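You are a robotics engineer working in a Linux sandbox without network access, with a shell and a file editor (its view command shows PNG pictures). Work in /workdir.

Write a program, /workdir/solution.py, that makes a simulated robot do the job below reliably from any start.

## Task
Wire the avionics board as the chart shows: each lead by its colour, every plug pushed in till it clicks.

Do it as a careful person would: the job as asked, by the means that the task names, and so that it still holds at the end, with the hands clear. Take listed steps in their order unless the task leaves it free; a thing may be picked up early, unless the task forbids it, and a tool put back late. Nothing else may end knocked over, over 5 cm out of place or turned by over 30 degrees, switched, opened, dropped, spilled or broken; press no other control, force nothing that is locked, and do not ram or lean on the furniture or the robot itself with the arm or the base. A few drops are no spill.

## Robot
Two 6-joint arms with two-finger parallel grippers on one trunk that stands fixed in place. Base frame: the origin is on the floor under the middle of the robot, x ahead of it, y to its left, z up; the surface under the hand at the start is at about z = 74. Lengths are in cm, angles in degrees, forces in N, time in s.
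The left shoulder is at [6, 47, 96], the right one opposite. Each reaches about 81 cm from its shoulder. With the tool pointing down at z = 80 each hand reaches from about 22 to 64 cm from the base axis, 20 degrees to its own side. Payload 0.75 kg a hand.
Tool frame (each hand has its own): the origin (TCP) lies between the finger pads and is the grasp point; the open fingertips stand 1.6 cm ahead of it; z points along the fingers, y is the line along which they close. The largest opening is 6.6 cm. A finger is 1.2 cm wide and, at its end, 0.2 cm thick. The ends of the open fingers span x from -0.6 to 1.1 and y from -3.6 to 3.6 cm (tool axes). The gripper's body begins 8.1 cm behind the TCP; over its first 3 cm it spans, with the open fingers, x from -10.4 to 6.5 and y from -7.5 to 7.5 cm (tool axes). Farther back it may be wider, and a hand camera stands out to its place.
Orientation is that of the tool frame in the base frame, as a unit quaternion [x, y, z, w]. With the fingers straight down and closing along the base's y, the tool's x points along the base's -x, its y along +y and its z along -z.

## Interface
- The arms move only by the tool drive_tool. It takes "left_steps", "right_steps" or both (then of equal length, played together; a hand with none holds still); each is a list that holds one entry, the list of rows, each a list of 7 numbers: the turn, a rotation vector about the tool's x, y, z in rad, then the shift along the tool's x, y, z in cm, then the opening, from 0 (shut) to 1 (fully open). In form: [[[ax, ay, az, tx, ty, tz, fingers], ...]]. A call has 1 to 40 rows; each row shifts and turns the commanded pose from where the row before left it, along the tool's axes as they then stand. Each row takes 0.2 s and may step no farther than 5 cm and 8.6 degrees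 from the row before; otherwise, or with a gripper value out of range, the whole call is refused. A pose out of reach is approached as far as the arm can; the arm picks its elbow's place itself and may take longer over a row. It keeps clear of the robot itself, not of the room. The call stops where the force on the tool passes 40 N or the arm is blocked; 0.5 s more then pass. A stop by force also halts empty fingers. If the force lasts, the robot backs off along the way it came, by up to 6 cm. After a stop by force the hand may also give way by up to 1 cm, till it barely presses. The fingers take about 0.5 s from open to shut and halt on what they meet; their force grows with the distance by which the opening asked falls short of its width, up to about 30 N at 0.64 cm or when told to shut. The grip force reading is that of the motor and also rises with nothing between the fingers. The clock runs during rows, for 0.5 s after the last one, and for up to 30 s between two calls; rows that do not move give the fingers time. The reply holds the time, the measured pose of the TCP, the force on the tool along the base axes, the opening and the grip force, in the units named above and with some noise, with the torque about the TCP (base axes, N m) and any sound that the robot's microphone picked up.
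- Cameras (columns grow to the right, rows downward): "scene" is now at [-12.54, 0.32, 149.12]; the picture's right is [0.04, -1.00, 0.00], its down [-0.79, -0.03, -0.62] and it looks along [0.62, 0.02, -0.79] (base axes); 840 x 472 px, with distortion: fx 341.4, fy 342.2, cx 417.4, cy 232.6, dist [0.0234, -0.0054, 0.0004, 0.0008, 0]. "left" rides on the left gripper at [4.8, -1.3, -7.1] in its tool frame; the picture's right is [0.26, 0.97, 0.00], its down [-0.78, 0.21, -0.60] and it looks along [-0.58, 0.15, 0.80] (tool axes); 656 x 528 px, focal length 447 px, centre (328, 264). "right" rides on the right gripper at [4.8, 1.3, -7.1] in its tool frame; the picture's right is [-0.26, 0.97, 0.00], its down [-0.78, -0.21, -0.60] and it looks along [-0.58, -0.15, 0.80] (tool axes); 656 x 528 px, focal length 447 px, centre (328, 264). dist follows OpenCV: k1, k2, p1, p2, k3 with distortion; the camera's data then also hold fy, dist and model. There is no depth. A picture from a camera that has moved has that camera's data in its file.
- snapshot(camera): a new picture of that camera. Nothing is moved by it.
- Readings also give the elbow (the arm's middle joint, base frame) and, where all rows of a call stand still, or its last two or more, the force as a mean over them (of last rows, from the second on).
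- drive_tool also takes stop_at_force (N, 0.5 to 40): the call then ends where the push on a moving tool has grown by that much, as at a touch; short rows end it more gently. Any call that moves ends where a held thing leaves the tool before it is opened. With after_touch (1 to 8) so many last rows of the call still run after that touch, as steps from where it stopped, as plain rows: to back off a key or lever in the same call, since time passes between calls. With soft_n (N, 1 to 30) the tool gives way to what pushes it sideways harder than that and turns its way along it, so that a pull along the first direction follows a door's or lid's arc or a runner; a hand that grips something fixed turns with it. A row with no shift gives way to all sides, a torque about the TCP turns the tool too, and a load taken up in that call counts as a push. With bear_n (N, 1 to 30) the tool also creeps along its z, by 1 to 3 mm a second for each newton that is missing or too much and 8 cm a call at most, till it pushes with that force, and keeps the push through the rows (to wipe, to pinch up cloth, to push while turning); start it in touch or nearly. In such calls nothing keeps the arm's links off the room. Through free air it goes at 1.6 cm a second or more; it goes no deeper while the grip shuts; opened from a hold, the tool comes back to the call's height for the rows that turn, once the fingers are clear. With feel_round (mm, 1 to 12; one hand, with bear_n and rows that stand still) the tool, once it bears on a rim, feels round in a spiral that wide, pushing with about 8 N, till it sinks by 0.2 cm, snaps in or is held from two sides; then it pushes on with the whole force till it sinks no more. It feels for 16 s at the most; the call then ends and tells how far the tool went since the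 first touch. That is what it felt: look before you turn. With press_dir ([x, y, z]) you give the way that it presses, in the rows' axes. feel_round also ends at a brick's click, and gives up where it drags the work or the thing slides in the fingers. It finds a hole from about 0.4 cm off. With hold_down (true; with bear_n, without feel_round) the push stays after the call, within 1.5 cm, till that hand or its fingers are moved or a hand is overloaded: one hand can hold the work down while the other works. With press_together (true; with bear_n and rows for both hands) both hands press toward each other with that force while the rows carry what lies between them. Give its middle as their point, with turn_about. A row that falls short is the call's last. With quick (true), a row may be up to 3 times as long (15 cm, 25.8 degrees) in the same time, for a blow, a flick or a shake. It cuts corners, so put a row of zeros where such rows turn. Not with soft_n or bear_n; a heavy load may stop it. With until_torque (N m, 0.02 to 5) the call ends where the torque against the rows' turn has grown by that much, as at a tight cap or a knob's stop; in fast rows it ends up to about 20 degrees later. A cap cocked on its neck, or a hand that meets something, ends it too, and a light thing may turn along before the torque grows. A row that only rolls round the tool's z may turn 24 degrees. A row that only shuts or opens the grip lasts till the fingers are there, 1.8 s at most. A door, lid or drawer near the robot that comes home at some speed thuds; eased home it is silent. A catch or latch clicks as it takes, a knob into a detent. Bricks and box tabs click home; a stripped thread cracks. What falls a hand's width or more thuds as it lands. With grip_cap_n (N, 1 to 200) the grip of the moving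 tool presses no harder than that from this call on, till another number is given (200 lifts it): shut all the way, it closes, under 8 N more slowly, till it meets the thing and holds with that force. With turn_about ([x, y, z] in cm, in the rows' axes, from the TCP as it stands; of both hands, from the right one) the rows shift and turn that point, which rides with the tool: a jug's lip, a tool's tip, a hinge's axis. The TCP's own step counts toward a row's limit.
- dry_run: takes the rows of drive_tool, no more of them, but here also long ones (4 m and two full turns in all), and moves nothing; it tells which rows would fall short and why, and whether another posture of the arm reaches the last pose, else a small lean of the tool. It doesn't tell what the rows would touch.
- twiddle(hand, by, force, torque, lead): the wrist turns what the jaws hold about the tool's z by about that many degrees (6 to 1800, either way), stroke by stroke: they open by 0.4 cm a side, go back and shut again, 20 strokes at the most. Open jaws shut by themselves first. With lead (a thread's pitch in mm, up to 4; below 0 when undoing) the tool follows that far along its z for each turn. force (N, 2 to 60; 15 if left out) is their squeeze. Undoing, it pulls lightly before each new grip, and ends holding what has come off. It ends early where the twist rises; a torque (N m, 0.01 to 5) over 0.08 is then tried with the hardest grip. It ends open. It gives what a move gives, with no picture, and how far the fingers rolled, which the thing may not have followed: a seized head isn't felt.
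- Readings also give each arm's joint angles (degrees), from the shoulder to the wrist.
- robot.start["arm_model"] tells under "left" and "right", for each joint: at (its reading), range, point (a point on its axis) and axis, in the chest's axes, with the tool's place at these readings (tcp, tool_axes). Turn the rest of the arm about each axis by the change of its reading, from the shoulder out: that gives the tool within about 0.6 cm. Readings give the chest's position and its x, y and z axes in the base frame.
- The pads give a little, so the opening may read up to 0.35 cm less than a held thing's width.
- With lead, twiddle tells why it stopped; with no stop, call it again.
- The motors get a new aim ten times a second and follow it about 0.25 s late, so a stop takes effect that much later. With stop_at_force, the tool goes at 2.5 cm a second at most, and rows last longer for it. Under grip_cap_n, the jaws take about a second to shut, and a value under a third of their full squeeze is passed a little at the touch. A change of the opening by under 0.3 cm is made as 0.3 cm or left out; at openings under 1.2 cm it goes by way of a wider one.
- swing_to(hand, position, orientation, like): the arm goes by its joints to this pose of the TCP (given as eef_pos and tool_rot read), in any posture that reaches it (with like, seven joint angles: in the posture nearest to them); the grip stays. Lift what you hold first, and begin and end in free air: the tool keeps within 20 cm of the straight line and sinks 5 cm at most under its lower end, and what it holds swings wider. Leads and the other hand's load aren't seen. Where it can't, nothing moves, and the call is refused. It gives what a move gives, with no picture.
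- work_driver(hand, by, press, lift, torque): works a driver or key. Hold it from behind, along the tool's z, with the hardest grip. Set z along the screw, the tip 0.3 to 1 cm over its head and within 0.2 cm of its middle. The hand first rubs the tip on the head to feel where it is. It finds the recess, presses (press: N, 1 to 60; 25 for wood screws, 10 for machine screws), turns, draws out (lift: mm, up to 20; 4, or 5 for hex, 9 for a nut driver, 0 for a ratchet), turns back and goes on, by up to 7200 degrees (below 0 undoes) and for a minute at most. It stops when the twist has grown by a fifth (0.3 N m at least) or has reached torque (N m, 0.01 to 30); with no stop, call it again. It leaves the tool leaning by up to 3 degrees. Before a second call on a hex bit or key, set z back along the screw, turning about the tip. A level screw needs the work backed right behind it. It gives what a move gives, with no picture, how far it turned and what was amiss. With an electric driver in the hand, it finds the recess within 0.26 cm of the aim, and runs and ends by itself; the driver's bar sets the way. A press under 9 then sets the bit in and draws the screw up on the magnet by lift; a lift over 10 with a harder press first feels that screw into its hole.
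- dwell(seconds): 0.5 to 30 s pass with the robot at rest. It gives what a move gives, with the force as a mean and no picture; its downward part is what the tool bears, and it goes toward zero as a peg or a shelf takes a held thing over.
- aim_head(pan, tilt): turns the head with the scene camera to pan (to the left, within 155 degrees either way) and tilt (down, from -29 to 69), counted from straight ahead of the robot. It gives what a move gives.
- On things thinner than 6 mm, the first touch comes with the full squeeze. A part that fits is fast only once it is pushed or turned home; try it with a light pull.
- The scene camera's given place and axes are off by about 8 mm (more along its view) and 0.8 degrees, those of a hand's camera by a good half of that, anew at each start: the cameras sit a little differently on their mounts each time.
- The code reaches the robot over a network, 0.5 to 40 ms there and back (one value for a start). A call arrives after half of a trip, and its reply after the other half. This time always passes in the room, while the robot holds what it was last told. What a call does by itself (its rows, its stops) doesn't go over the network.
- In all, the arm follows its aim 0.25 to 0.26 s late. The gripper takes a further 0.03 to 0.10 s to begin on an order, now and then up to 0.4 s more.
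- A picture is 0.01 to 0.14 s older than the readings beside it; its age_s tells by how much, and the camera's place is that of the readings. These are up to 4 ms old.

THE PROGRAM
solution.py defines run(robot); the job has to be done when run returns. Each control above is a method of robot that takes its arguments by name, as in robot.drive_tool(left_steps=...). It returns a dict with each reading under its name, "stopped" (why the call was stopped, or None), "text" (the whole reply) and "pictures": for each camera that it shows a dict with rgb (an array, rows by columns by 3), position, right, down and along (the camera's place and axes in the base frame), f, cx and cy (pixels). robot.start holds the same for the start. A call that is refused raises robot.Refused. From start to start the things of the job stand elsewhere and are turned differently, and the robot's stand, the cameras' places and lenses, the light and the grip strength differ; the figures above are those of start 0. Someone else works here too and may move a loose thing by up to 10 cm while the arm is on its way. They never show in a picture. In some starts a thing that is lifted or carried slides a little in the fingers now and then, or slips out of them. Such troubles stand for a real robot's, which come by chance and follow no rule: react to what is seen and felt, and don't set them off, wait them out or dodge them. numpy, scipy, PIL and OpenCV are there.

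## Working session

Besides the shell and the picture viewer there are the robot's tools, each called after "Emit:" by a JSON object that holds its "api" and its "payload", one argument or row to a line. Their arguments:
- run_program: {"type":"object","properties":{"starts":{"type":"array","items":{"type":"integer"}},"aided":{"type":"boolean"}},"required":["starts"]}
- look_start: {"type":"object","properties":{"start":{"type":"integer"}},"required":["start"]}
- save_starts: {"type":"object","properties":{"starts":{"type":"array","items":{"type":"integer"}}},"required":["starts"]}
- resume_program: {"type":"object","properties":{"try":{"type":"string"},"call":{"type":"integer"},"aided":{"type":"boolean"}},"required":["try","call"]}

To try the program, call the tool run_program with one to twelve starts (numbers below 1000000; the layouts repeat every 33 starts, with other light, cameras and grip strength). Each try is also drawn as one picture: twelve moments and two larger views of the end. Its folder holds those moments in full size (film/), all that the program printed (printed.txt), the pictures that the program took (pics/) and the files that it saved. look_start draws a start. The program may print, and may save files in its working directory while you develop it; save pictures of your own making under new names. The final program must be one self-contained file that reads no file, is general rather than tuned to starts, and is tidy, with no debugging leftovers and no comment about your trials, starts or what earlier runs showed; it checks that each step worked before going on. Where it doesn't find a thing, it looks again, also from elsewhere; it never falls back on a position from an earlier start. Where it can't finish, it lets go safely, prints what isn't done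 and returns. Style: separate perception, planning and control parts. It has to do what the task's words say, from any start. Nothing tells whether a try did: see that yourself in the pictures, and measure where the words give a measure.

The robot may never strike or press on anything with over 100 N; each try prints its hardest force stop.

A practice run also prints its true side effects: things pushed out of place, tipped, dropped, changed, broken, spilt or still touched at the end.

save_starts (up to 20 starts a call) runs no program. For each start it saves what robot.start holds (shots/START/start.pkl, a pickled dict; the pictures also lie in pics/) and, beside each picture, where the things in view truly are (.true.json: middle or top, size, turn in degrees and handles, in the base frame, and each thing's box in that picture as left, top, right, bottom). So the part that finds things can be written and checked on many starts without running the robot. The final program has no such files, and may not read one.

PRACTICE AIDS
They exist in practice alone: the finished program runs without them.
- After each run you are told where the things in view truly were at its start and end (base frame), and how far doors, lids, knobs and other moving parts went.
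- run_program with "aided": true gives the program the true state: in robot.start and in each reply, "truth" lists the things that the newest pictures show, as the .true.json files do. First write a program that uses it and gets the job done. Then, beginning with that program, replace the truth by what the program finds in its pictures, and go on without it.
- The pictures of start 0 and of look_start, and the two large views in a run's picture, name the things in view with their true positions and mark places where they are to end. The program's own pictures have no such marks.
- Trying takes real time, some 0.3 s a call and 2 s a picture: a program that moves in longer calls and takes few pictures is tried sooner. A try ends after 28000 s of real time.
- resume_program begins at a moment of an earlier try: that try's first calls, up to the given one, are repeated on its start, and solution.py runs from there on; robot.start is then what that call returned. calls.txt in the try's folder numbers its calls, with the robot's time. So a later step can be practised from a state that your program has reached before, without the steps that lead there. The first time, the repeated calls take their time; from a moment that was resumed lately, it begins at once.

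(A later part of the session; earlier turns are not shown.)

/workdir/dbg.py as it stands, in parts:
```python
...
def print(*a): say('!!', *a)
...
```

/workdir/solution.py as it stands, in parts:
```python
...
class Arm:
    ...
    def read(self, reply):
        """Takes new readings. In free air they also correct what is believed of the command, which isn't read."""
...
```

Emit:
{"api": "run_program", "payload": {
  "starts": [20141,20484,20817,21149,21473,21808,22110,22452,22788,23102,23452,23773]
}}

```text
start 20141: the program ran to its end; ended at 757 s after 532 calls; force stops 0; side effects: none; picture: runs/042_start20141/film.png
truly, at the start (base frame, cm): yellow lead middle [42.5, 24.3, 74.3]; yellow plug middle [28.6, 22.6, 74.6], turned -85.0 degrees; yellow plug middle [56.4, 24.9, 74.6], turned -86.0 degrees; green lead middle [41.8, -28.7, 74.3]; green plug middle [28.5, -25.1, 74.6], turned -107.0 degrees; green plug middle [55.6, -30.2, 74.6], turned -102.0 degrees; orange lead middle [52.3, 24.2, 74.3]; orange plug middle [39.0, 20.0, 74.6], turned -75.0 degrees; orange plug middle [65.9, 27.4, 74.6], turned -74.0 degrees; blue lead middle [42.3, -37.8, 74.3]; blue plug middle [28.5, -35.4, 74.6], turned -98.0 degrees; blue plug middle [56.2, -39.1, 74.6], turned -98.0 degrees; white lead middle [43.8, 19.1, 74.3]; white plug middle [31.0, 14.9, 74.5], turned -61.0 degrees; white plug middle [57.3, 20.1, 74.5], turned -83.0 degrees; red lead middle [51.3, -47.6, 74.3]
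truly, at the end (base frame, cm): yellow lead middle [56.3, 4.8, 81.4]; yellow plug middle [55.3, 11.0, 78.3], turned -91.0 degrees; yellow plug middle [50.3, 0.8, 78.3], turned 134.0 degrees; green lead middle [56.4, -4.4, 82.3]; green plug middle [55.3, -9.0, 78.3], turned -80.0 degrees; green plug middle [50.3, -2.4, 78.3], turned 38.0 degrees; orange lead middle [56.1, -4.5, 82.1]; orange plug middle [55.3, 1.0, 78.3], turned -139.0 degrees; orange plug middle [50.3, -5.6, 78.3], turned 110.0 degrees; blue lead middle [54.5, -15.3, 81.1]; blue plug middle [50.3, -8.8, 78.3], turned -22.0 degrees; blue plug middle [55.3, -19.0, 78.3], turned 51.0 degrees; white lead middle [46.3, 8.0, 82.5]; white plug middle [40.7, 11.0, 78.5], turned -90.0 degrees; white plug middle [46.3, 0.8, 78.5], turned -89.0 degrees; red lead middle [41.6, -6.3, 80.1]

start 20484: the program ran to its end; ended at 800 s after 559 calls; force stops 0; side effects: none; picture: runs/042_start20484/film.png
truly, at the start (base frame, cm): yellow lead middle [55.2, 23.8, 74.3]; yellow plug middle [41.5, 26.5, 74.6], turned -103.0 degrees; yellow plug middle [68.6, 20.0, 74.6], turned -103.0 degrees; green lead middle [45.7, -27.7, 74.3]; green plug middle [31.8, -26.1, 74.6], turned -94.0 degrees; green plug middle [59.7, -28.1, 74.6], turned -94.0 degrees; orange lead middle [52.1, 39.5, 74.3]; orange plug middle [38.1, 40.0, 74.6], turned -95.0 degrees; orange plug middle [65.9, 37.8, 74.6], turned -95.0 degrees; blue lead middle [49.6, -39.8, 74.3]; blue plug middle [35.6, -40.1, 74.6], turned -86.0 degrees; blue plug middle [63.5, -38.3, 74.6], turned -86.0 degrees; white lead middle [54.6, 18.8, 74.3]; white plug middle [41.1, 21.1, 74.5], turned -102.0 degrees; white plug middle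 [67.9, 15.5, 74.5], turned -102.0 degrees; red lead middle [42.7, -48.7, 74.3]
truly, at the end (base frame, cm): yellow lead middle [56.2, 5.1, 82.9]; yellow plug middle [55.3, 11.0, 78.3], turned -90.0 degrees; yellow plug middle [50.3, 0.8, 78.2], turned 125.0 degrees; green lead middle [56.5, -4.6, 82.3]; green plug middle [55.3, -9.0, 78.3], turned -79.0 degrees; green plug middle [50.3, -2.4, 78.3], turned -12.0 degrees; orange lead middle [56.4, -3.9, 82.3]; orange plug middle [55.3, 1.0, 78.3], turned -110.0 degrees; orange plug middle [50.3, -5.6, 78.2], turned 124.0 degrees; blue lead middle [52.9, -14.4, 82.9]; blue plug middle [50.3, -8.8, 78.3], turned -9.0 degrees; blue plug middle [55.3, -19.0, 78.3], turned -144.0 degrees; white lead middle [41.6, 6.8, 80.3]; white plug middle [46.3, 0.8, 78.5], turned -91.0 degrees; white plug middle [40.7, 11.0, 78.5], turned -90.0 degrees; red lead middle [41.6, -6.5, 80.2]

start 20817: the program ran to its end; ended at 744 s after 524 calls; force stops 0; side effects: none; picture: runs/042_start20817/film.png
truly, at the start (base frame, cm): yellow lead middle [42.4, 30.1, 74.3]; yellow plug middle [28.4, 28.9, 74.6], turned -87.0 degrees; yellow plug middle [56.3, 30.2, 74.6], turned -87.0 degrees; green lead middle [38.4, -29.4, 74.3]; green plug middle [24.4, -29.5, 74.6], turned -87.0 degrees; green plug middle [52.3, -28.2, 74.6], turned -87.0 degrees; orange lead middle [44.0, 37.9, 74.3]; orange plug middle [30.3, 35.2, 74.6], turned -79.0 degrees; orange plug middle [57.9, 39.4, 74.6], turned -81.0 degrees; blue lead middle [44.1, -39.0, 74.3]; blue plug middle [30.1, -38.9, 74.6], turned -88.0 degrees; blue plug middle [58.0, -37.9, 74.6], turned -88.0 degrees; white lead middle [36.0, 19.3, 74.3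]; white plug middle [22.3, 17.9, 74.5], turned -86.0 degrees; white plug middle [49.7, 19.7, 74.5], turned -86.0 degrees; red lead middle [43.3, -44.1, 74.3]
truly, at the end (base frame, cm): yellow lead middle [46.2, 4.9, 82.9]; yellow plug middle [45.3, 11.0, 78.3], turned -100.0 degrees; yellow plug middle [40.3, 0.8, 78.3], turned 123.0 degrees; green lead middle [46.5, -5.1, 81.3]; green plug middle [45.3, -9.0, 78.3], turned -79.0 degrees; green plug middle [40.3, -2.4, 78.3], turned -34.0 degrees; orange lead middle [43.1, -4.2, 78.9]; orange plug middle [40.3, -5.6, 78.3], turned 180.0 degrees; orange plug middle [45.3, 1.0, 78.3], turned 124.0 degrees; blue lead middle [46.3, -13.7, 81.9]; blue plug middle [45.3, -19.0, 78.3], turned -120.0 degrees; blue plug middle [40.3, -8.8, 78.3], turned 31.0 degrees; white lead middle [30.4, 5.5, 80.7]; white plug middle [30.7, 11.0, 78.5], turned 90.0 degrees; white plug middle [36.3, 0.8, 78.5], turned 91.0 degrees; red lead middle [36.0, -5.0, 80.5]

start 21149: the program ran to its end; ended at 793 s after 554 calls; force stops 0; side effects: none; picture: runs/042_start21149/film.png
truly, at the start (base frame, cm): yellow lead middle [40.7, 20.9, 74.4]; yellow plug middle [28.8, 13.9, 74.6], turned -66.0 degrees; yellow plug middle [53.8, 25.4, 74.6], turned -77.0 degrees; green lead middle [57.6, -28.0, 74.3]; green plug middle [43.6, -28.1, 74.6], turned -87.0 degrees; green plug middle [71.5, -26.8, 74.6], turned -87.0 degrees; orange lead middle [42.9, 38.7, 74.3]; orange plug middle [29.7, 34.4, 74.6], turned -75.0 degrees; orange plug middle [56.5, 42.0, 74.6], turned -74.0 degrees; blue lead middle [42.5, -35.6, 74.3]; blue plug middle [28.6, -37.3, 74.6], turned -81.0 degrees; blue plug middle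 [56.2, -32.8, 74.6], turned -81.0 degrees; white lead middle [46.8, 21.5, 74.3]; white plug middle [33.2, 22.0, 74.5], turned -86.0 degrees; white plug middle [60.1, 19.0, 74.5], turned -91.0 degrees; red lead middle [45.7, -44.2, 74.3]
truly, at the end (base frame, cm): yellow lead middle [55.4, 5.2, 84.4]; yellow plug middle [50.3, 0.8, 78.3], turned -91.0 degrees; yellow plug middle [55.3, 11.0, 78.3], turned 89.0 degrees; green lead middle [56.4, -5.2, 81.3]; green plug middle [55.3, -9.0, 78.3], turned -80.0 degrees; green plug middle [50.3, -2.4, 78.3], turned -28.0 degrees; orange lead middle [56.4, -2.7, 81.1]; orange plug middle [55.3, 1.0, 78.3], turned -110.0 degrees; orange plug middle [50.3, -5.6, 78.3], turned -143.0 degrees; blue lead middle [54.8, -15.4, 81.4]; blue plug middle [50.3, -8.8, 78.3], turned -21.0 degrees; blue plug middle [55.3, -19.0, 78.3], turned 66.0 degrees; white lead middle [46.3, 8.0, 82.5]; white plug middle [40.6, 11.0, 78.5], turned -90.0 degrees; white plug middle [46.3, 0.8, 78.5], turned -90.0 degrees; red lead middle [45.3, -7.1, 83.7]

start 21473: the program ran to its end; ended at 953 s after 647 calls; force stops 0; side effects: none; picture: runs/042_start21473/film.png
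truly, at the start (base frame, cm): yellow lead middle [50.8, 21.8, 74.3]; yellow plug middle [36.8, 22.4, 74.6], turned -95.0 degrees; yellow plug middle [64.6, 20.1, 74.6], turned -95.0 degrees; green lead middle [53.8, -32.4, 74.3]; green plug middle [40.3, -35.8, 74.6], turned -72.0 degrees; green plug middle [67.1, -28.0, 74.6], turned -71.0 degrees; orange lead middle [49.2, 35.3, 74.3]; orange plug middle [35.3, 33.3, 74.6], turned -84.0 degrees; orange plug middle [63.1, 36.1, 74.6], turned -84.0 degrees; blue lead middle [53.2, -42.6, 74.3]; blue plug middle [39.4, -44.6, 74.6], turned -80.0 degrees; blue plug middle [66.8, -39.5, 74.6], turned -80.0 degrees; white lead middle [44.2, 16.2, 74.3]; white plug middle [30.8, 13.1, 74.5], turned -79.0 degrees; white plug middle [57.7, 18.2, 74.5], turned -79.0 degrees; red lead middle [42.6, -49.4, 74.3]
truly, at the end (base frame, cm): yellow lead middle [56.2, -0.1, 83.0]; yellow plug middle [55.3, 6.0, 78.3], turned -100.0 degrees; yellow plug middle [50.3, -4.2, 78.3], turned 122.0 degrees; green lead middle [56.1, -9.4, 83.4]; green plug middle [55.3, -14.0, 78.3], turned -28.0 degrees; green plug middle [50.3, -7.4, 78.3], turned -31.0 degrees; orange lead middle [56.4, -9.1, 82.2]; orange plug middle [55.3, -4.0, 78.3], turned -122.0 degrees; orange plug middle [50.3, -10.6, 78.3], turned 94.0 degrees; blue lead middle [53.2, -19.2, 82.6]; blue plug middle [50.3, -13.8, 78.3], turned -20.0 degrees; blue plug middle [55.3, -24.0, 78.3], turned -123.0 degrees; white lead middle [45.6, 2.3, 82.1]; white plug middle [40.7, 5.9, 78.5], turned -90.0 degrees; white plug middle [46.3, -4.2, 78.5], turned 90.0 degrees; red lead middle [45.5, -7.3, 81.9]
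white lead: a move was stopped: stopped in row 13 (left hand): the held thing left the tool; the commanded pose is now the measured one
purple lead: the plug slides in the fingers
purple lead: the plug has shifted in the fingers

start 21808: the program ran to its end; ended at 817 s after 552 calls; force stops 0; side effects: none; picture: runs/042_start21808/film.png
truly, at the start (base frame, cm): yellow lead middle [51.1, 21.0, 74.3]; yellow plug middle [37.3, 19.0, 74.6], turned -84.0 degrees; yellow plug middle [65.0, 22.0, 74.6], turned -84.0 degrees; green lead middle [54.7, -39.2, 74.4]; green plug middle [41.8, -33.9, 74.6], turned -108.0 degrees; green plug middle [68.0, -43.4, 74.6], turned -109.0 degrees; orange lead middle [45.8, 31.6, 74.3]; orange plug middle [31.8, 31.2, 74.6], turned -91.0 degrees; orange plug middle [59.7, 30.8, 74.6], turned -91.0 degrees; blue lead middle [45.7, -43.7, 74.3]; blue plug middle [31.8, -43.0, 74.6], turned -90.0 degrees; blue plug middle [59.7, -43.2, 74.6], turned -90.0 degrees; white lead middle [43.6, 16.2, 74.3]; white plug middle [30.0, 14.4, 74.5], turned -85.0 degrees; white plug middle [57.3, 16.9, 74.5], turned -85.0 degrees; red lead middle [42.0, -50.8, 74.3]
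truly, at the end (base frame, cm): yellow lead middle [50.9, 1.7, 81.6]; yellow plug middle [50.3, -4.2, 78.3], turned -156.0 degrees; yellow plug middle [55.3, 6.0, 78.3], turned 79.0 degrees; green lead middle [56.5, -10.0, 82.1]; green plug middle [55.3, -14.0, 78.3], turned -80.0 degrees; green plug middle [50.3, -7.4, 78.3], turned -38.0 degrees; orange lead middle [56.2, -9.2, 82.2]; orange plug middle [55.3, -4.0, 78.3], turned -121.0 degrees; orange plug middle [50.3, -10.6, 78.3], turned 95.0 degrees; blue lead middle [53.4, -19.4, 83.2]; blue plug middle [50.3, -13.8, 78.3], turned -20.0 degrees; blue plug middle [55.3, -24.0, 78.3], turned -159.0 degrees; white lead middle [45.8, 2.0, 84.6]; white plug middle [40.7, 6.0, 78.5], turned -90.0 degrees; white plug middle [46.3, -4.2, 78.5], turned 90.0 degrees; red lead middle [45.5, -7.2, 81.0]

start 22110: the program ran to its end; ended at 798 s after 571 calls; force stops 0; side effects: none; picture: runs/042_start22110/film.png
truly, at the start (base frame, cm): yellow lead middle [42.9, 22.1, 74.3]; yellow plug middle [30.0, 16.9, 74.6], turned -71.0 degrees; yellow plug middle [56.2, 26.3, 74.6], turned -72.0 degrees; green lead middle [46.8, -30.3, 74.3]; green plug middle [33.2, -26.7, 74.6], turned -101.0 degrees; green plug middle [60.2, -34.2, 74.6], turned -112.0 degrees; orange lead middle [55.6, 34.9, 74.3]; orange plug middle [41.7, 36.0, 74.6], turned -97.0 degrees; orange plug middle [69.4, 32.7, 74.6], turned -97.0 degrees; blue lead middle [43.5, -38.7, 74.3]; blue plug middle [29.6, -39.1, 74.6], turned -86.0 degrees; blue plug middle [57.4, -37.1, 74.6], turned -86.0 degrees; white lead middle [54.5, 24.7, 74.3]; white plug middle [40.8, 24.2, 74.5], turned -90.0 degrees; white plug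 middle [68.2, 24.1, 74.5], turned -90.0 degrees; red lead middle [54.3, -42.8, 74.3]
truly, at the end (base frame, cm): yellow lead middle [56.2, 5.2, 82.6]; yellow plug middle [55.3, 11.1, 78.3], turned -93.0 degrees; yellow plug middle [50.3, 0.8, 78.3], turned 139.0 degrees; green lead middle [56.5, -5.2, 82.0]; green plug middle [55.3, -9.0, 78.3], turned -80.0 degrees; green plug middle [50.3, -2.4, 78.3], turned -46.0 degrees; orange lead middle [56.4, -3.8, 81.8]; orange plug middle [55.3, 1.0, 78.3], turned -111.0 degrees; orange plug middle [50.3, -5.6, 78.3], turned 116.0 degrees; blue lead middle [54.0, -14.5, 83.0]; blue plug middle [50.3, -8.8, 78.3], turned -20.0 degrees; blue plug middle [55.3, -19.0, 78.3], turned -162.0 degrees; white lead middle [46.3, 7.8, 82.4]; white plug middle [40.7, 11.0, 78.5], turned -89.0 degrees; white plug middle [46.3, 0.8, 78.5], turned -90.0 degrees; red lead middle [45.4, -7.1, 83.7]

start 22452: the program ran to its end; ended at 1148 s after 899 calls; force stops 0; side effects: none; picture: runs/042_start22452/film.png
truly, at the start (base frame, cm): yellow lead middle [37.3, 10.8, 74.3]; yellow plug middle [24.3, 6.0, 74.6], turned -75.0 degrees; yellow plug middle [50.8, 14.6, 74.6], turned -72.0 degrees; green lead middle [41.5, -41.9, 74.4]; green plug middle [28.5, -37.9, 74.6], turned -115.0 degrees; green plug middle [55.2, -41.2, 74.6], turned -86.0 degrees; orange lead middle [50.7, 29.7, 74.3]; orange plug middle [37.3, 33.4, 74.6], turned -108.0 degrees; orange plug middle [63.9, 24.9, 74.6], turned -108.0 degrees; blue lead middle [47.9, -51.3, 74.3]; blue plug middle [33.9, -51.4, 74.6], turned -87.0 degrees; blue plug middle [61.8, -50.1, 74.6], turned -87.0 degrees; white lead middle [44.7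, 11.4, 74.3]; white plug middle [31.1, 12.7, 74.5], turned -105.0 degrees; white plug middle [58.4, 11.3, 74.5], turned -84.0 degrees; red lead middle [49.4, -43.1, 74.3]
truly, at the end (base frame, cm): yellow lead middle [50.2, -4.9, 80.3]; yellow plug middle [45.3, -9.2, 78.2], turned -168.0 degrees; yellow plug middle [50.3, 1.0, 78.3], turned 158.0 degrees; green lead middle [51.5, -15.0, 82.0]; green plug middle [50.3, -19.0, 78.2], turned -80.0 degrees; green plug middle [45.3, -12.4, 78.3], turned -11.0 degrees; orange lead middle [51.3, -14.1, 82.0]; orange plug middle [50.3, -9.0, 78.3], turned -129.0 degrees; orange plug middle [45.3, -15.6, 78.3], turned 103.0 degrees; blue lead middle [49.3, -26.1, 80.5]; blue plug middle [45.3, -18.8, 78.3], turned -22.0 degrees; blue plug middle [50.3, -29.0, 78.3], turned -34.0 degrees; white lead middle [37.5, -6.5, 81.0]; white plug middle [41.3, -9.2, 78.5], turned 90.0 degrees; white plug middle [35.7, 1.0, 78.5], turned 91.0 degrees; red lead middle [39.7, -11.8, 80.8]
yellow lead: the plug doesn't go into CH1
yellow lead: the plug doesn't go into CH1
yellow lead: the plug has shifted in the fingers
yellow lead: the lead has slipped from the right hand
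white lead: the plug stands proud of RECEIVER
white lead: the plug stands proud of RECEIVER

start 22788: the program ran to its end; ended at 802 s after 547 calls; force stops 0; side effects: none; picture: runs/042_start22788/film.png
truly, at the start (base frame, cm): yellow lead middle [40.0, 15.4, 74.3]; yellow plug middle [26.0, 15.4, 74.6], turned -92.0 degrees; yellow plug middle [53.9, 14.2, 74.6], turned -92.0 degrees; green lead middle [48.4, -40.2, 74.3]; green plug middle [34.5, -38.6, 74.6], turned -94.0 degrees; green plug middle [62.3, -40.5, 74.6], turned -94.0 degrees; orange lead middle [47.5, 25.4, 74.3]; orange plug middle [33.6, 26.4, 74.6], turned -97.0 degrees; orange plug middle [61.3, 23.2, 74.6], turned -97.0 degrees; blue lead middle [40.7, -37.6, 74.3]; blue plug middle [26.7, -36.7, 74.6], turned -91.0 degrees; blue plug middle [54.6, -37.4, 74.6], turned -91.0 degrees; white lead middle [37.0, 10.2, 74.3]; white plug middle [23.4, 8.7, 74.5], turned -86.0 degrees; white plug middle [50.7, 10.6, 74.5], turned -86.0 degrees; red lead middle [41.9, -55.0, 74.3]
truly, at the end (base frame, cm): yellow lead middle [50.3, -6.1, 83.4]; yellow plug middle [45.3, -9.2, 78.3], turned -118.0 degrees; yellow plug middle [50.3, 1.0, 78.3], turned 77.0 degrees; green lead middle [51.4, -14.4, 82.2]; green plug middle [50.3, -19.0, 78.3], turned -78.0 degrees; green plug middle [45.3, -12.4, 78.3], turned -8.0 degrees; orange lead middle [51.2, -14.2, 82.3]; orange plug middle [50.3, -9.0, 78.3], turned -132.0 degrees; orange plug middle [45.3, -15.6, 78.3], turned 104.0 degrees; blue lead middle [49.3, -26.0, 80.4]; blue plug middle [45.3, -18.8, 78.3], turned -20.0 degrees; blue plug middle [50.3, -29.0, 78.3], turned -38.0 degrees; white lead middle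 [40.7, -4.5, 84.7]; white plug middle [41.3, -9.2, 78.5], turned -90.0 degrees; white plug middle [35.7, 1.0, 78.5], turned 90.0 degrees; red lead middle [40.4, -12.6, 81.4]

start 23102: the program ran to its end; ended at 815 s after 547 calls; force stops 0; side effects: none; picture: runs/042_start23102/film.png
truly, at the start (base frame, cm): yellow lead middle [32.9, 22.0, 74.3]; yellow plug middle [46.5, 25.0, 74.6], turned -76.0 degrees; green lead middle [33.8, -29.0, 74.3]; green plug middle [47.2, -32.5, 74.6], turned -108.0 degrees; orange lead middle [33.5, 38.7, 74.3]; orange plug middle [47.4, 40.8, 74.6], turned -79.0 degrees; blue lead middle [46.1, -41.2, 74.3]; blue plug middle [32.3, -39.3, 74.6], turned -95.0 degrees; blue plug middle [60.0, -41.9, 74.6], turned -95.0 degrees; white lead middle [43.9, 22.9, 74.3]; white plug middle [30.3, 20.6, 74.5], turned -83.0 degrees; white plug middle [57.5, 24.1, 74.5], turned -83.0 degrees; red lead middle [38.7, -47.5, 74.3]; red plug middle [25.2, -50.0, 74.6], turned -77.0 degrees; red plug middle [52.0, -43.8, 74.6], turned -77.0 degrees; black lead middle [33.4, 30.9, 74.3]
truly, at the end (base frame, cm): yellow lead middle [45.0, 5.0, 84.4]; yellow plug middle [40.3, 0.8, 78.3], turned -79.0 degrees; yellow plug middle [45.3, 11.0, 78.3], turned 77.0 degrees; green lead middle [46.5, -5.3, 81.5]; green plug middle [45.3, -9.0, 78.3], turned -81.0 degrees; green plug middle [40.3, -2.4, 78.3], turned -42.0 degrees; orange lead middle [41.5, -5.0, 79.9]; orange plug middle [45.3, 1.0, 78.3], turned -76.0 degrees; orange plug middle [40.3, -5.6, 78.3], turned -2.0 degrees; blue lead middle [46.3, -13.6, 81.9]; blue plug middle [45.3, -19.0, 78.3], turned -120.0 degrees; white lead middle [30.4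, 5.8, 80.7]; white plug middle [30.7, 11.0, 78.5], turned 90.0 degrees; white plug middle [36.3, 0.8, 78.5], turned 91.0 degrees; red lead middle [36.3, -6.0, 81.9]; red plug middle [29.9, -6.6, 78.5], turned 0.0 degrees

start 23452: the program ran to its end; ended at 806 s after 561 calls; force stops 0; side effects: none; picture: runs/042_start23452/film.png
truly, at the start (base frame, cm): yellow lead middle [50.3, 20.4, 74.3]; yellow plug middle [36.3, 20.6, 74.6], turned -93.0 degrees; yellow plug middle [64.2, 19.0, 74.6], turned -93.0 degrees; green lead middle [47.7, -34.1, 74.3]; green plug middle [33.8, -32.7, 74.6], turned -93.0 degrees; green plug middle [61.6, -34.2, 74.6], turned -93.0 degrees; orange lead middle [56.4, 33.6, 74.3]; orange plug middle [42.8, 30.2, 74.6], turned -78.0 degrees; orange plug middle [70.2, 35.8, 74.6], turned -78.0 degrees; blue lead middle [46.7, -42.1, 74.3]; blue plug middle [32.9, -42.9, 74.6], turned -89.0 degrees; blue plug middle [60.3, -39.8, 74.6], turned -90.0 degrees; white lead middle [45.4, 13.8, 74.3]; white plug middle [32.0, 11.0, 74.5], turned -81.0 degrees; white plug middle [59.0, 15.4, 74.5], turned -81.0 degrees; red lead middle [51.1, -49.7, 74.3]
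truly, at the end (base frame, cm): yellow lead middle [56.2, -0.1, 83.0]; yellow plug middle [55.3, 6.0, 78.3], turned -102.0 degrees; yellow plug middle [50.3, -4.2, 78.3], turned 120.0 degrees; green lead middle [56.5, -10.1, 81.8]; green plug middle [55.3, -14.0, 78.3], turned -81.0 degrees; green plug middle [50.3, -7.4, 78.3], turned -38.0 degrees; orange lead middle [56.3, -9.1, 81.7]; orange plug middle [55.3, -4.0, 78.3], turned -120.0 degrees; orange plug middle [50.3, -10.6, 78.3], turned 105.0 degrees; blue lead middle [53.6, -19.2, 83.4]; blue plug middle [50.3, -13.8, 78.3], turned -20.0 degrees; blue plug middle [55.3, -24.0, 78.3], turned -113.0 degrees; white lead middle [44.3, 3.6, 81.1]; white plug middle [46.3, -4.2, 78.5], turned 89.0 degrees; white plug middle [40.7, 6.0, 78.5], turned -90.0 degrees; red lead middle [44.6, -6.6, 81.9]

start 23773: the program ran to its end; ended at 740 s after 523 calls; force stops 0; side effects: none; picture: runs/042_start23773/film.png
truly, at the start (base frame, cm): yellow lead middle [41.9, 21.1, 74.4]; yellow plug middle [28.1, 19.2, 74.6], turned -86.0 degrees; yellow plug middle [55.9, 21.4, 74.6], turned -92.0 degrees; green lead middle [39.9, -30.9, 74.3]; green plug middle [26.0, -30.0, 74.6], turned -91.0 degrees; green plug middle [53.8, -30.6, 74.6], turned -91.0 degrees; orange lead middle [40.3, 37.4, 74.3]; orange plug middle [26.4, 36.7, 74.6], turned -89.0 degrees; orange plug middle [54.3, 37.0, 74.6], turned -89.0 degrees; blue lead middle [41.8, -39.8, 74.3]; blue plug middle [27.9, -39.0, 74.6], turned -91.0 degrees; blue plug middle [55.8, -39.5, 74.6], turned -91.0 degrees; white lead middle [48.7, 21.0, 74.3]; white plug middle [35.2, 23.0, 74.5], turned -95.0 degrees; white plug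 middle [61.8, 17.1, 74.5], turned -102.0 degrees; red lead middle [42.0, -48.5, 74.3]
truly, at the end (base frame, cm): yellow lead middle [51.1, 5.0, 83.1]; yellow plug middle [50.3, 11.0, 78.3], turned -102.0 degrees; yellow plug middle [45.3, 0.8, 78.2], turned 131.0 degrees; green lead middle [51.5, -5.2, 81.5]; green plug middle [50.3, -9.0, 78.3], turned -80.0 degrees; green plug middle [45.3, -2.4, 78.2], turned -39.0 degrees; orange lead middle [51.2, -3.8, 81.2]; orange plug middle [50.3, 1.0, 78.3], turned -102.0 degrees; orange plug middle [45.3, -5.6, 78.3], turned 117.0 degrees; blue lead middle [51.3, -13.7, 81.6]; blue plug middle [50.3, -19.0, 78.3], turned -120.0 degrees; blue plug middle [45.3, -8.8, 78.3], turned 31.0 degrees; white lead middle [41.4, 7.8, 82.6]; white plug middle [35.7, 11.0, 78.5], turned -90.0 degrees; white plug middle [41.3, 0.8, 78.5], turned -89.0 degrees; red lead middle [40.6, -7.1, 82.9]
```

```bash
cd /workdir; cat endview.py; python endview.py 042 20141 20484 20817 21149 21473 21808 && cp v/m.png v/a.png && python endview.py 042 22110 22452 22788 23102 23452 23773
```

```text
"""endview.py RUN start... : crops of the last left/right hand pictures -> v/m.png"""
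import sys, glob, json, numpy as np, cv2
run, starts = sys.argv[1], sys.argv[2:]
tiles = []
for s in starts:
    for side in ('left', 'right'):
        f = sorted(glob.glob(f'runs/{run}_start{s}/pics/*_{side}.png'), key=lambda p: int(p.split('/')[-1].split('_')[0]))[-1]
        im = cv2.imread(f)[::-1, ::-1]
        im = cv2.resize(np.ascontiguousarray(im[168:]), None, fx=.6, fy=.6, interpolation=cv2.INTER_AREA)
        cv2.putText(im, f'{s} {side}', (4, 18), 0, 0.6, (0, 255, 255), 2)
        tiles.append(im)
while len(tiles) % 4: tiles.append(0 * tiles[0])
rows = [np.hstack(tiles[i:i + 4]) for i in range(0, len(tiles), 4)]
cv2.imwrite('v/m.png', np.vstack(rows))
```

View /workdir/v/a.png

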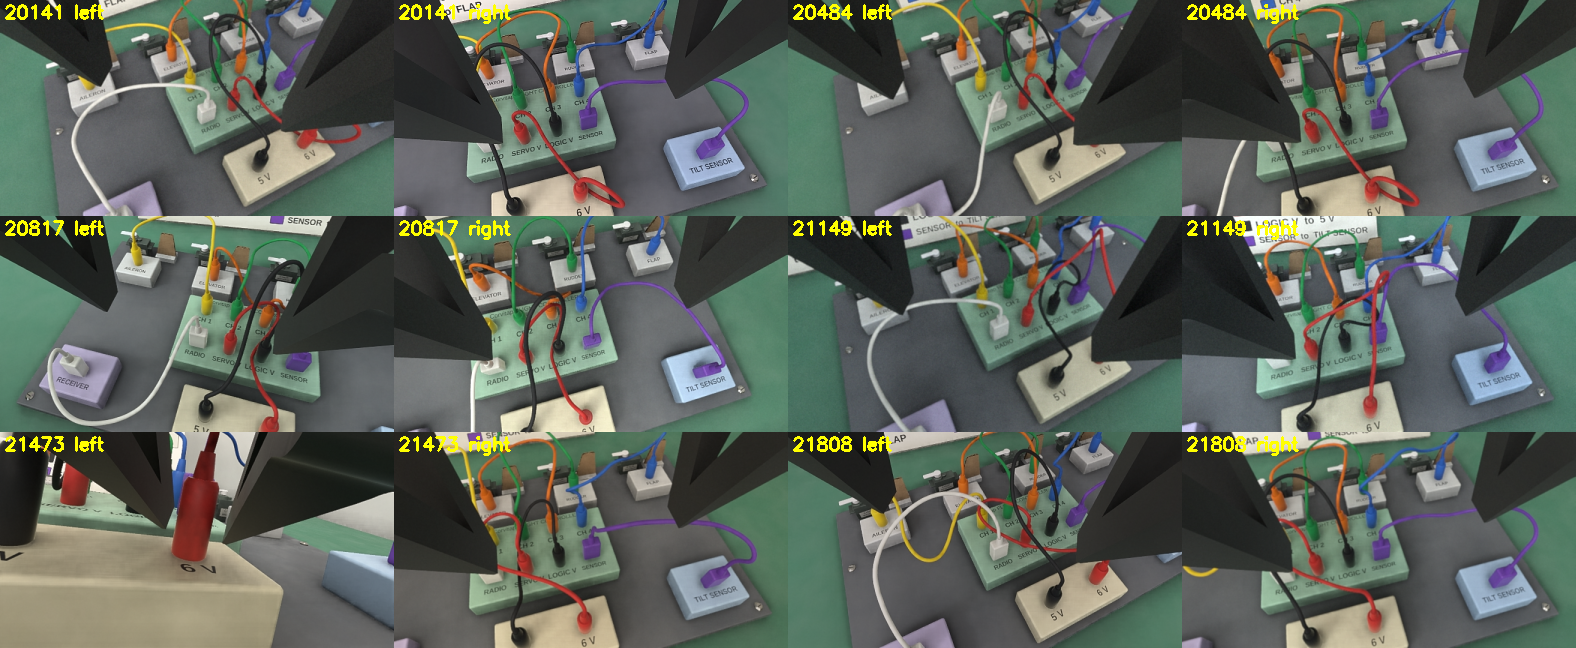

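View /workdir/v/m.png

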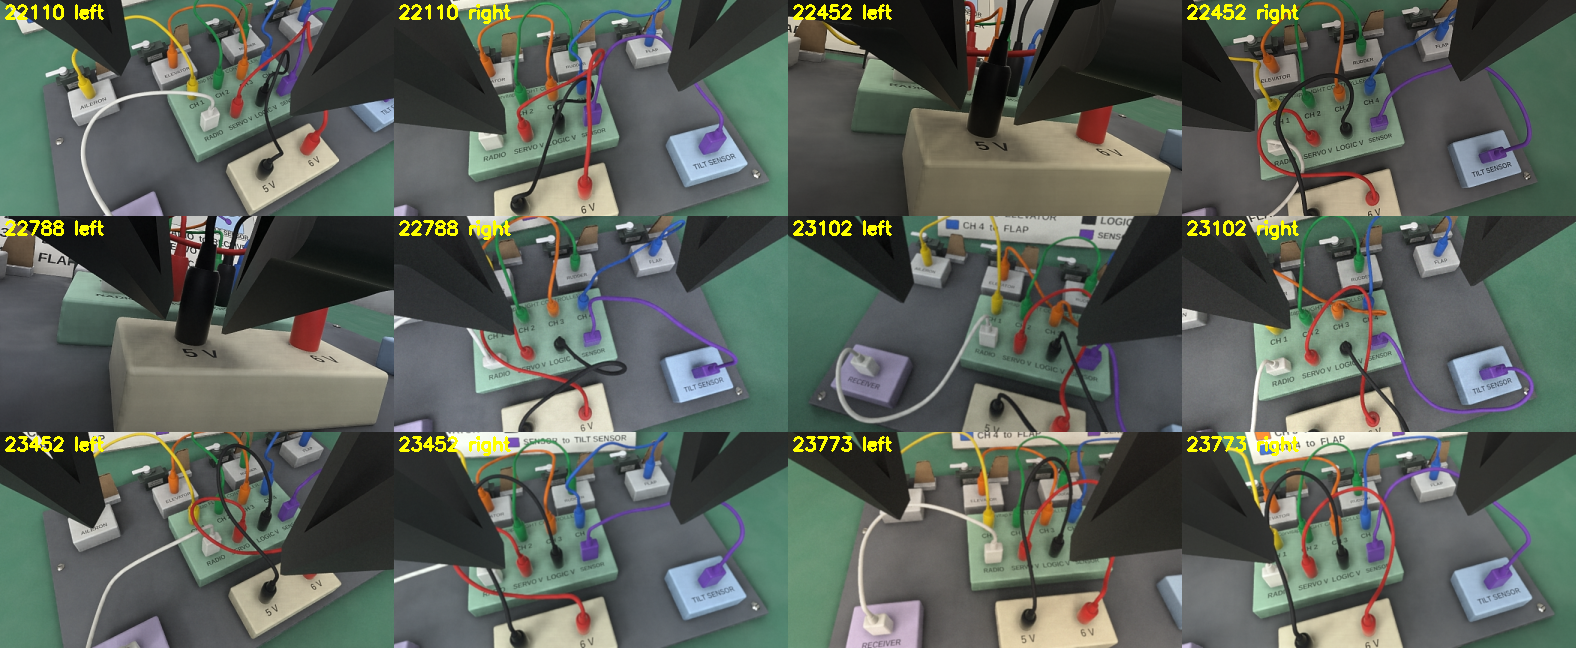

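```bash
cd /workdir && grep -n "pop\|snap[^s]\|left the tool\|thud" runs/042_start22452/calls.txt | cut -c1-140 | head -50; head -5 runs/042_start22452/calls.txt | cut -c1-200; ls runs/042_start22452/pics | wc -l; ls runs/042_start22452/pics | head -4
```

```text
1 3.0 s drive_tool
2 4.1 s aim_head
3 4.1 s snapshot
4 4.3 s snapshot
5 6.8 s drive_tool
342
000_left.json
000_left.png
000_right.json
000_right.png
```

View /workdir/runs/042_start22452/film.png

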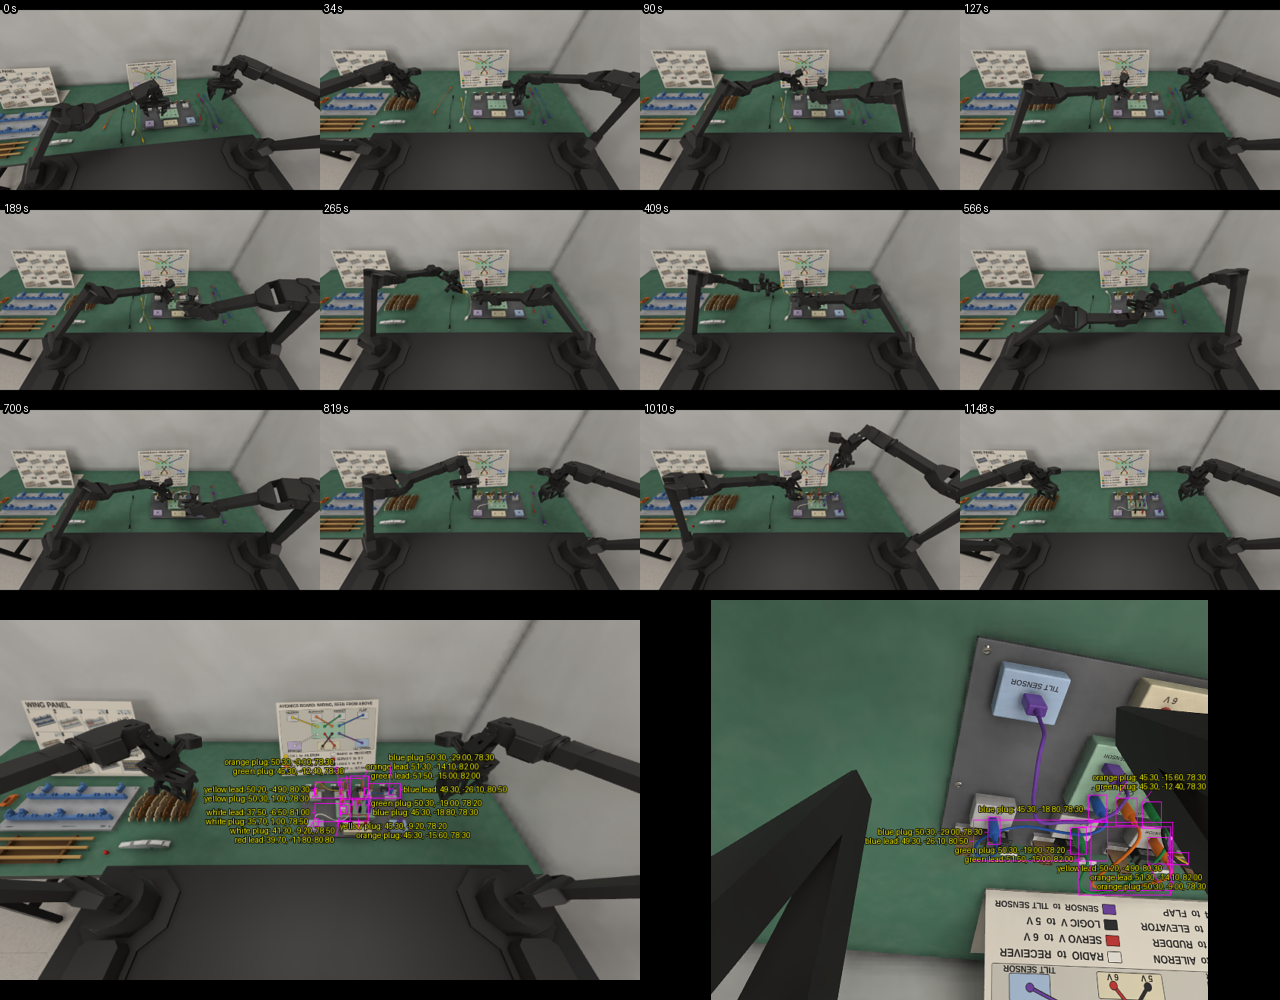

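```bash
cd /workdir && cmp solution.py final_v12.py && echo same && wc solution.py && python3 -c "import ast;ast.parse(open('solution.py').read());print('parses')" && grep -n -E "open\(|pickle|np\.load|imread|imwrite|truth|\.save\(|start [0-9]|run [0-9]{2,}|debug|TODO" solution.py | head -20; ls; ls -d run* tries* 2>/dev/null | tail
```

```text
same
  2384  14857 125828 solution.py
parses
__pycache__
aims.pkl
aims.py
aims2.pkl
aims2b.pkl
aims3.pkl
aims4.pkl
b1.pkl
b2.pkl
bench.py
build.sh
bview.py
cal17.pkl
cases.pkl
dbg.py
dbg.txt
dev.py
drops.py
e1.py
e2.py
e3.py
ed.py
endview.py
ex_am.py
ex_base.py
ex_base2.py
ex_base3.py
exp.py
fake
fake.py
final_v10.py
final_v12.py
forced.py
ft1.py
full.py
fuzz.py
fz1.txt
fz2.txt
jacks.py
k.pkl
keys.py
lab1.py
lastpics.py
log.pkl
mk.py
mkbench.py
mkres.py
mont.py
off.py
p1.py
p2.py
p3.py
pics
pinch.py
power.py
r1.py
rep.sh
res_head.py
runs
second.py
sfm.pkl
sfm.py
sh.sh
shots
show.py
solution.py
src
src_v1
src_v10
src_v11
src_v12
src_v2
src_v3
src_v4
src_v5
src_v6
src_v7
src_v8
src_v9
start0
t1.py
t10.py
t11.py
t12.py
t13.py
t14.py
t15.py
t16.py
t17.py
t18.py
t19.py
t2.py
t20.py
t21.py
t22.py
t23.py
t24.py
t25.py
t26.py
t27.py
t28.py
t29.py
t3.py
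t30.py
t31.py
t32.py
t33.py
t34.py
t35.py
t36.py
t37.py
t38.py
t39.py
t4.py
t40.py
t41.py
t42.py
t43.py
t44.py
t45.py
t46.py
t47.py
t48.py
t49.py
t5.py
t50.py
t51.py
t52.py
t53.py
t54.py
t55.py
t56.py
t57.py
t58.py
t59.py
t6.py
t60.py
t61.py
t62.py
t63.py
t64.py
t65.py
t66.py
t67.py
t68.py
t69.py
t7.py
t70.py
t71.py
t72.py
t73.py
t74.py
t75.py
t76.py
t77.py
t78.py
t79.py
t8.py
t80.py
t81.py
t82.py
t83.py
t84.py
t9.py
v
wb.py
runs
```

```bash
cd /workdir && sed -n 1,140p solution.py | cut -c1-170
```

```text
"""Wires the avionics board with two arms.

One hand lifts a lead by a plug, the other takes the end that then hangs free, and both plugs are pushed
home from above. The hand cameras calibrate the arms on the board's sockets and measure every plug.
"""
from dataclasses import dataclass, replace
from itertools import permutations, product

import cv2
import numpy as np
from scipy.spatial.transform import Rotation

# =============================================================================
# Geometry (cm, radians unless a name says degrees; poses are 4 x 4 matrices)
# =============================================================================

UP = np.array([0.0, 0.0, 1.0])


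def first(option):
    return option[0]


def unit(v):
    return v / np.maximum(np.linalg.norm(v, axis=-1, keepdims=True), 1e-9)


def rotation(rotvec):
    return cv2.Rodrigues(np.asarray(rotvec, float))[0]


def rotvec_of(R):
    return Rotation.from_matrix(R).as_rotvec()


def pose(R=None, p=(0, 0, 0)):
    T = np.eye(4)
    if R is not None:
        T[:3, :3] = R
    T[:3, 3] = p
    return T


def inverse(T):
    return pose(T[:3, :3].T, -T[:3, :3].T @ T[:3, 3])


def carry(T, points):
    """Points given in frame T, in T's parent frame."""
    return np.asarray(points, float) @ T[:3, :3].T + T[:3, 3]


def nudged(T, twist):
    """T shifted by twist[:3] and turned by twist[3:], along its own axes."""
    return T @ pose(rotation(twist[3:6]), twist[:3])


def twist_between(A, B):
    D = inverse(A) @ B
    return np.r_[D[:3, 3], rotvec_of(D[:3, :3])]


def shifted(T, offset):
    return pose(T[:3, :3], T[:3, 3] + offset)


def blend(A, B, share):
    return nudged(A, share * twist_between(A, B))


def heading(azimuth_deg):
    a = np.radians(azimuth_deg)
    return np.array([np.cos(a), np.sin(a), 0.0])


def azimuth_of(v):
    return np.degrees(np.arctan2(v[1], v[0]))


def angle_between(a, b):
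    return np.degrees(np.arccos(np.clip(unit(a) @ unit(b), -1, 1)))


def frame_along(z, y_hint):
    """Axes with the given z, and y as near to the hint as may be."""
    z = unit(np.asarray(z, float))
    x = unit(np.cross(y_hint, z))
    return np.column_stack([x, np.cross(z, x), z])


def tool_axes(azimuth_deg, tilt_deg):
    """Fingers down and closing across the azimuth, their tips swung towards it by the tilt."""
    t = np.radians(tilt_deg)
    return frame_along(heading(azimuth_deg) * np.sin(t) - UP * np.cos(t), heading(azimuth_deg + 90))


def spread(shift, turn_deg):
    """Covariance of a twist from standard deviations (one or three of each)."""
    return np.diag(np.r_[np.broadcast_to(shift, 3), np.radians(np.broadcast_to(turn_deg, 3))] ** 2)


class Chain:
    """The six moving joints of an arm."""

    def __init__(self, model, chest):
        self.moving = [i for i, (low, high) in enumerate(model["range"]) if high > low]
        self.zero = np.radians(model["at"])[self.moving]
        self.limits = np.radians(model["range"])[self.moving]
        self.points = carry(chest, np.array(model["point"])[self.moving])
        self.axes = unit(np.array(model["axis"])[self.moving] @ chest[:3, :3].T)
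        axes = Rotation.from_matrix(np.transpose(model["tool_axes"])).as_matrix()
        self.tool = chest @ pose(axes, model["tcp"])
        self.shoulder = self.points[1]

    def links(self, q):
        """Tool pose, and each joint's point and axis."""
        R, t = np.eye(3), np.zeros(3)
        points, axes = np.empty((6, 3)), np.empty((6, 3))
        for i, turn in enumerate(q - self.zero):
            points[i], axes[i] = R @ self.points[i] + t, R @ self.axes[i]
            R = R @ rotation(self.axes[i] * turn)
            t = points[i] - R @ self.points[i]
        return pose(R, t) @ self.tool, points, axes

    def forward(self, q):
        return self.links(q)[0]

    def jacobian(self, q):
        """Tool pose, and the tool's twist in base axes for each joint."""
        T, points, axes = self.links(q)
        return T, np.vstack([np.cross(axes, T[:3, 3] - points).T, axes.T])

    def posture(self, goal):
        """Joint angles for a tool pose with the elbow up and the wrist bent forward, or None beyond reach."""
        upper, fore = self.points[2] - self.shoulder, self.points[4] - self.points[2]
        wrist = carry(goal @ inverse(self.tool), self.points[4]) - self.shoulder
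        a, b, c = (np.linalg.norm(v) for v in (upper, fore, wrist))
        if not 15 < c < a + b:
            return None
        ahead = unit((upper + fore) * [1, 1, 0])
```

```bash
cd /workdir && ls runs | tail -16; for d in $(ls -d runs/042* 2>/dev/null); do echo "== $d"; ls $d | head -20; done | head -60; cat endview.py; grep -n -i -E "CHART|chart" solution.py | head
```

```text
041_start35
041_start51
041_start66
041_start78
042_start20141
042_start20484
042_start20817
042_start21149
042_start21473
042_start21808
042_start22110
042_start22452
042_start22788
042_start23102
042_start23452
042_start23773
== runs/042_start20141
calls.txt
film
film.png
pics
printed.txt
solution.py
== runs/042_start20484
calls.txt
film
film.png
pics
printed.txt
solution.py
== runs/042_start20817
calls.txt
film
film.png
pics
printed.txt
solution.py
== runs/042_start21149
calls.txt
film
film.png
pics
printed.txt
solution.py
== runs/042_start21473
calls.txt
film
film.png
pics
printed.txt
solution.py
== runs/042_start21808
calls.txt
film
film.png
pics
printed.txt
solution.py
== runs/042_start22110
calls.txt
film
film.png
pics
printed.txt
solution.py
== runs/042_start22452
calls.txt
film
film.png
pics
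printed.txt
solution.py
== runs/042_start22788
calls.txt
film
film.png
"""endview.py RUN start... : crops of the last left/right hand pictures -> v/m.png"""
import sys, glob, json, numpy as np, cv2
run, starts = sys.argv[1], sys.argv[2:]
tiles = []
for s in starts:
    for side in ('left', 'right'):
        f = sorted(glob.glob(f'runs/{run}_start{s}/pics/*_{side}.png'), key=lambda p: int(p.split('/')[-1].split('_')[0]))[-1]
        im = cv2.imread(f)[::-1, ::-1]
        im = cv2.resize(np.ascontiguousarray(im[168:]), None, fx=.6, fy=.6, interpolation=cv2.INTER_AREA)
        cv2.putText(im, f'{s} {side}', (4, 18), 0, 0.6, (0, 255, 255), 2)
        tiles.append(im)
while len(tiles) % 4: tiles.append(0 * tiles[0])
rows = [np.hstack(tiles[i:i + 4]) for i in range(0, len(tiles), 4)]
cv2.imwrite('v/m.png', np.vstack(rows))
256:# The chart, in an order that leaves the way to each socket free: the far row first.
257:CHART = (
712:    return max(0.01 * np.sum((likeness(colours, other.colour) > 0.5) & shown) for other in CHART if other is not lead)
734:    shares = [(np.mean(likeness(lookup(picture.rgb, around), other.colour) > 0.4), other) for other in CHART if other is not lead]
2094:        for lead, name in ((lead, name) for lead in CHART for name in lead.sockets if name in self.planner.seated):
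2168:        self.failures = dict.fromkeys(CHART, 0)
2348:        return [lead for lead in CHART if any(name not in self.planner.seated for name in lead.sockets)]
2362:        for _ in range(2 * len(CHART)):
```

```bash
cd /workdir && for f in $(find runs -path '*042*' -name printed.txt | sort); do echo "== $f"; cat $f | cut -c1-200 | head -30; done
```

```text
== runs/042_start20141/printed.txt
== runs/042_start20484/printed.txt
== runs/042_start20817/printed.txt
== runs/042_start21149/printed.txt
== runs/042_start21473/printed.txt
white lead: a move was stopped: stopped in row 13 (left hand): the held thing left the tool; the commanded pose is now the measured one
purple lead: the plug slides in the fingers
purple lead: the plug has shifted in the fingers
== runs/042_start21808/printed.txt
== runs/042_start22110/printed.txt
== runs/042_start22452/printed.txt
yellow lead: the plug doesn't go into CH1
yellow lead: the plug doesn't go into CH1
yellow lead: the plug has shifted in the fingers
yellow lead: the lead has slipped from the right hand
white lead: the plug stands proud of RECEIVER
white lead: the plug stands proud of RECEIVER
== runs/042_start22788/printed.txt
== runs/042_start23102/printed.txt
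== runs/042_start23452/printed.txt
== runs/042_start23773/printed.txt
```

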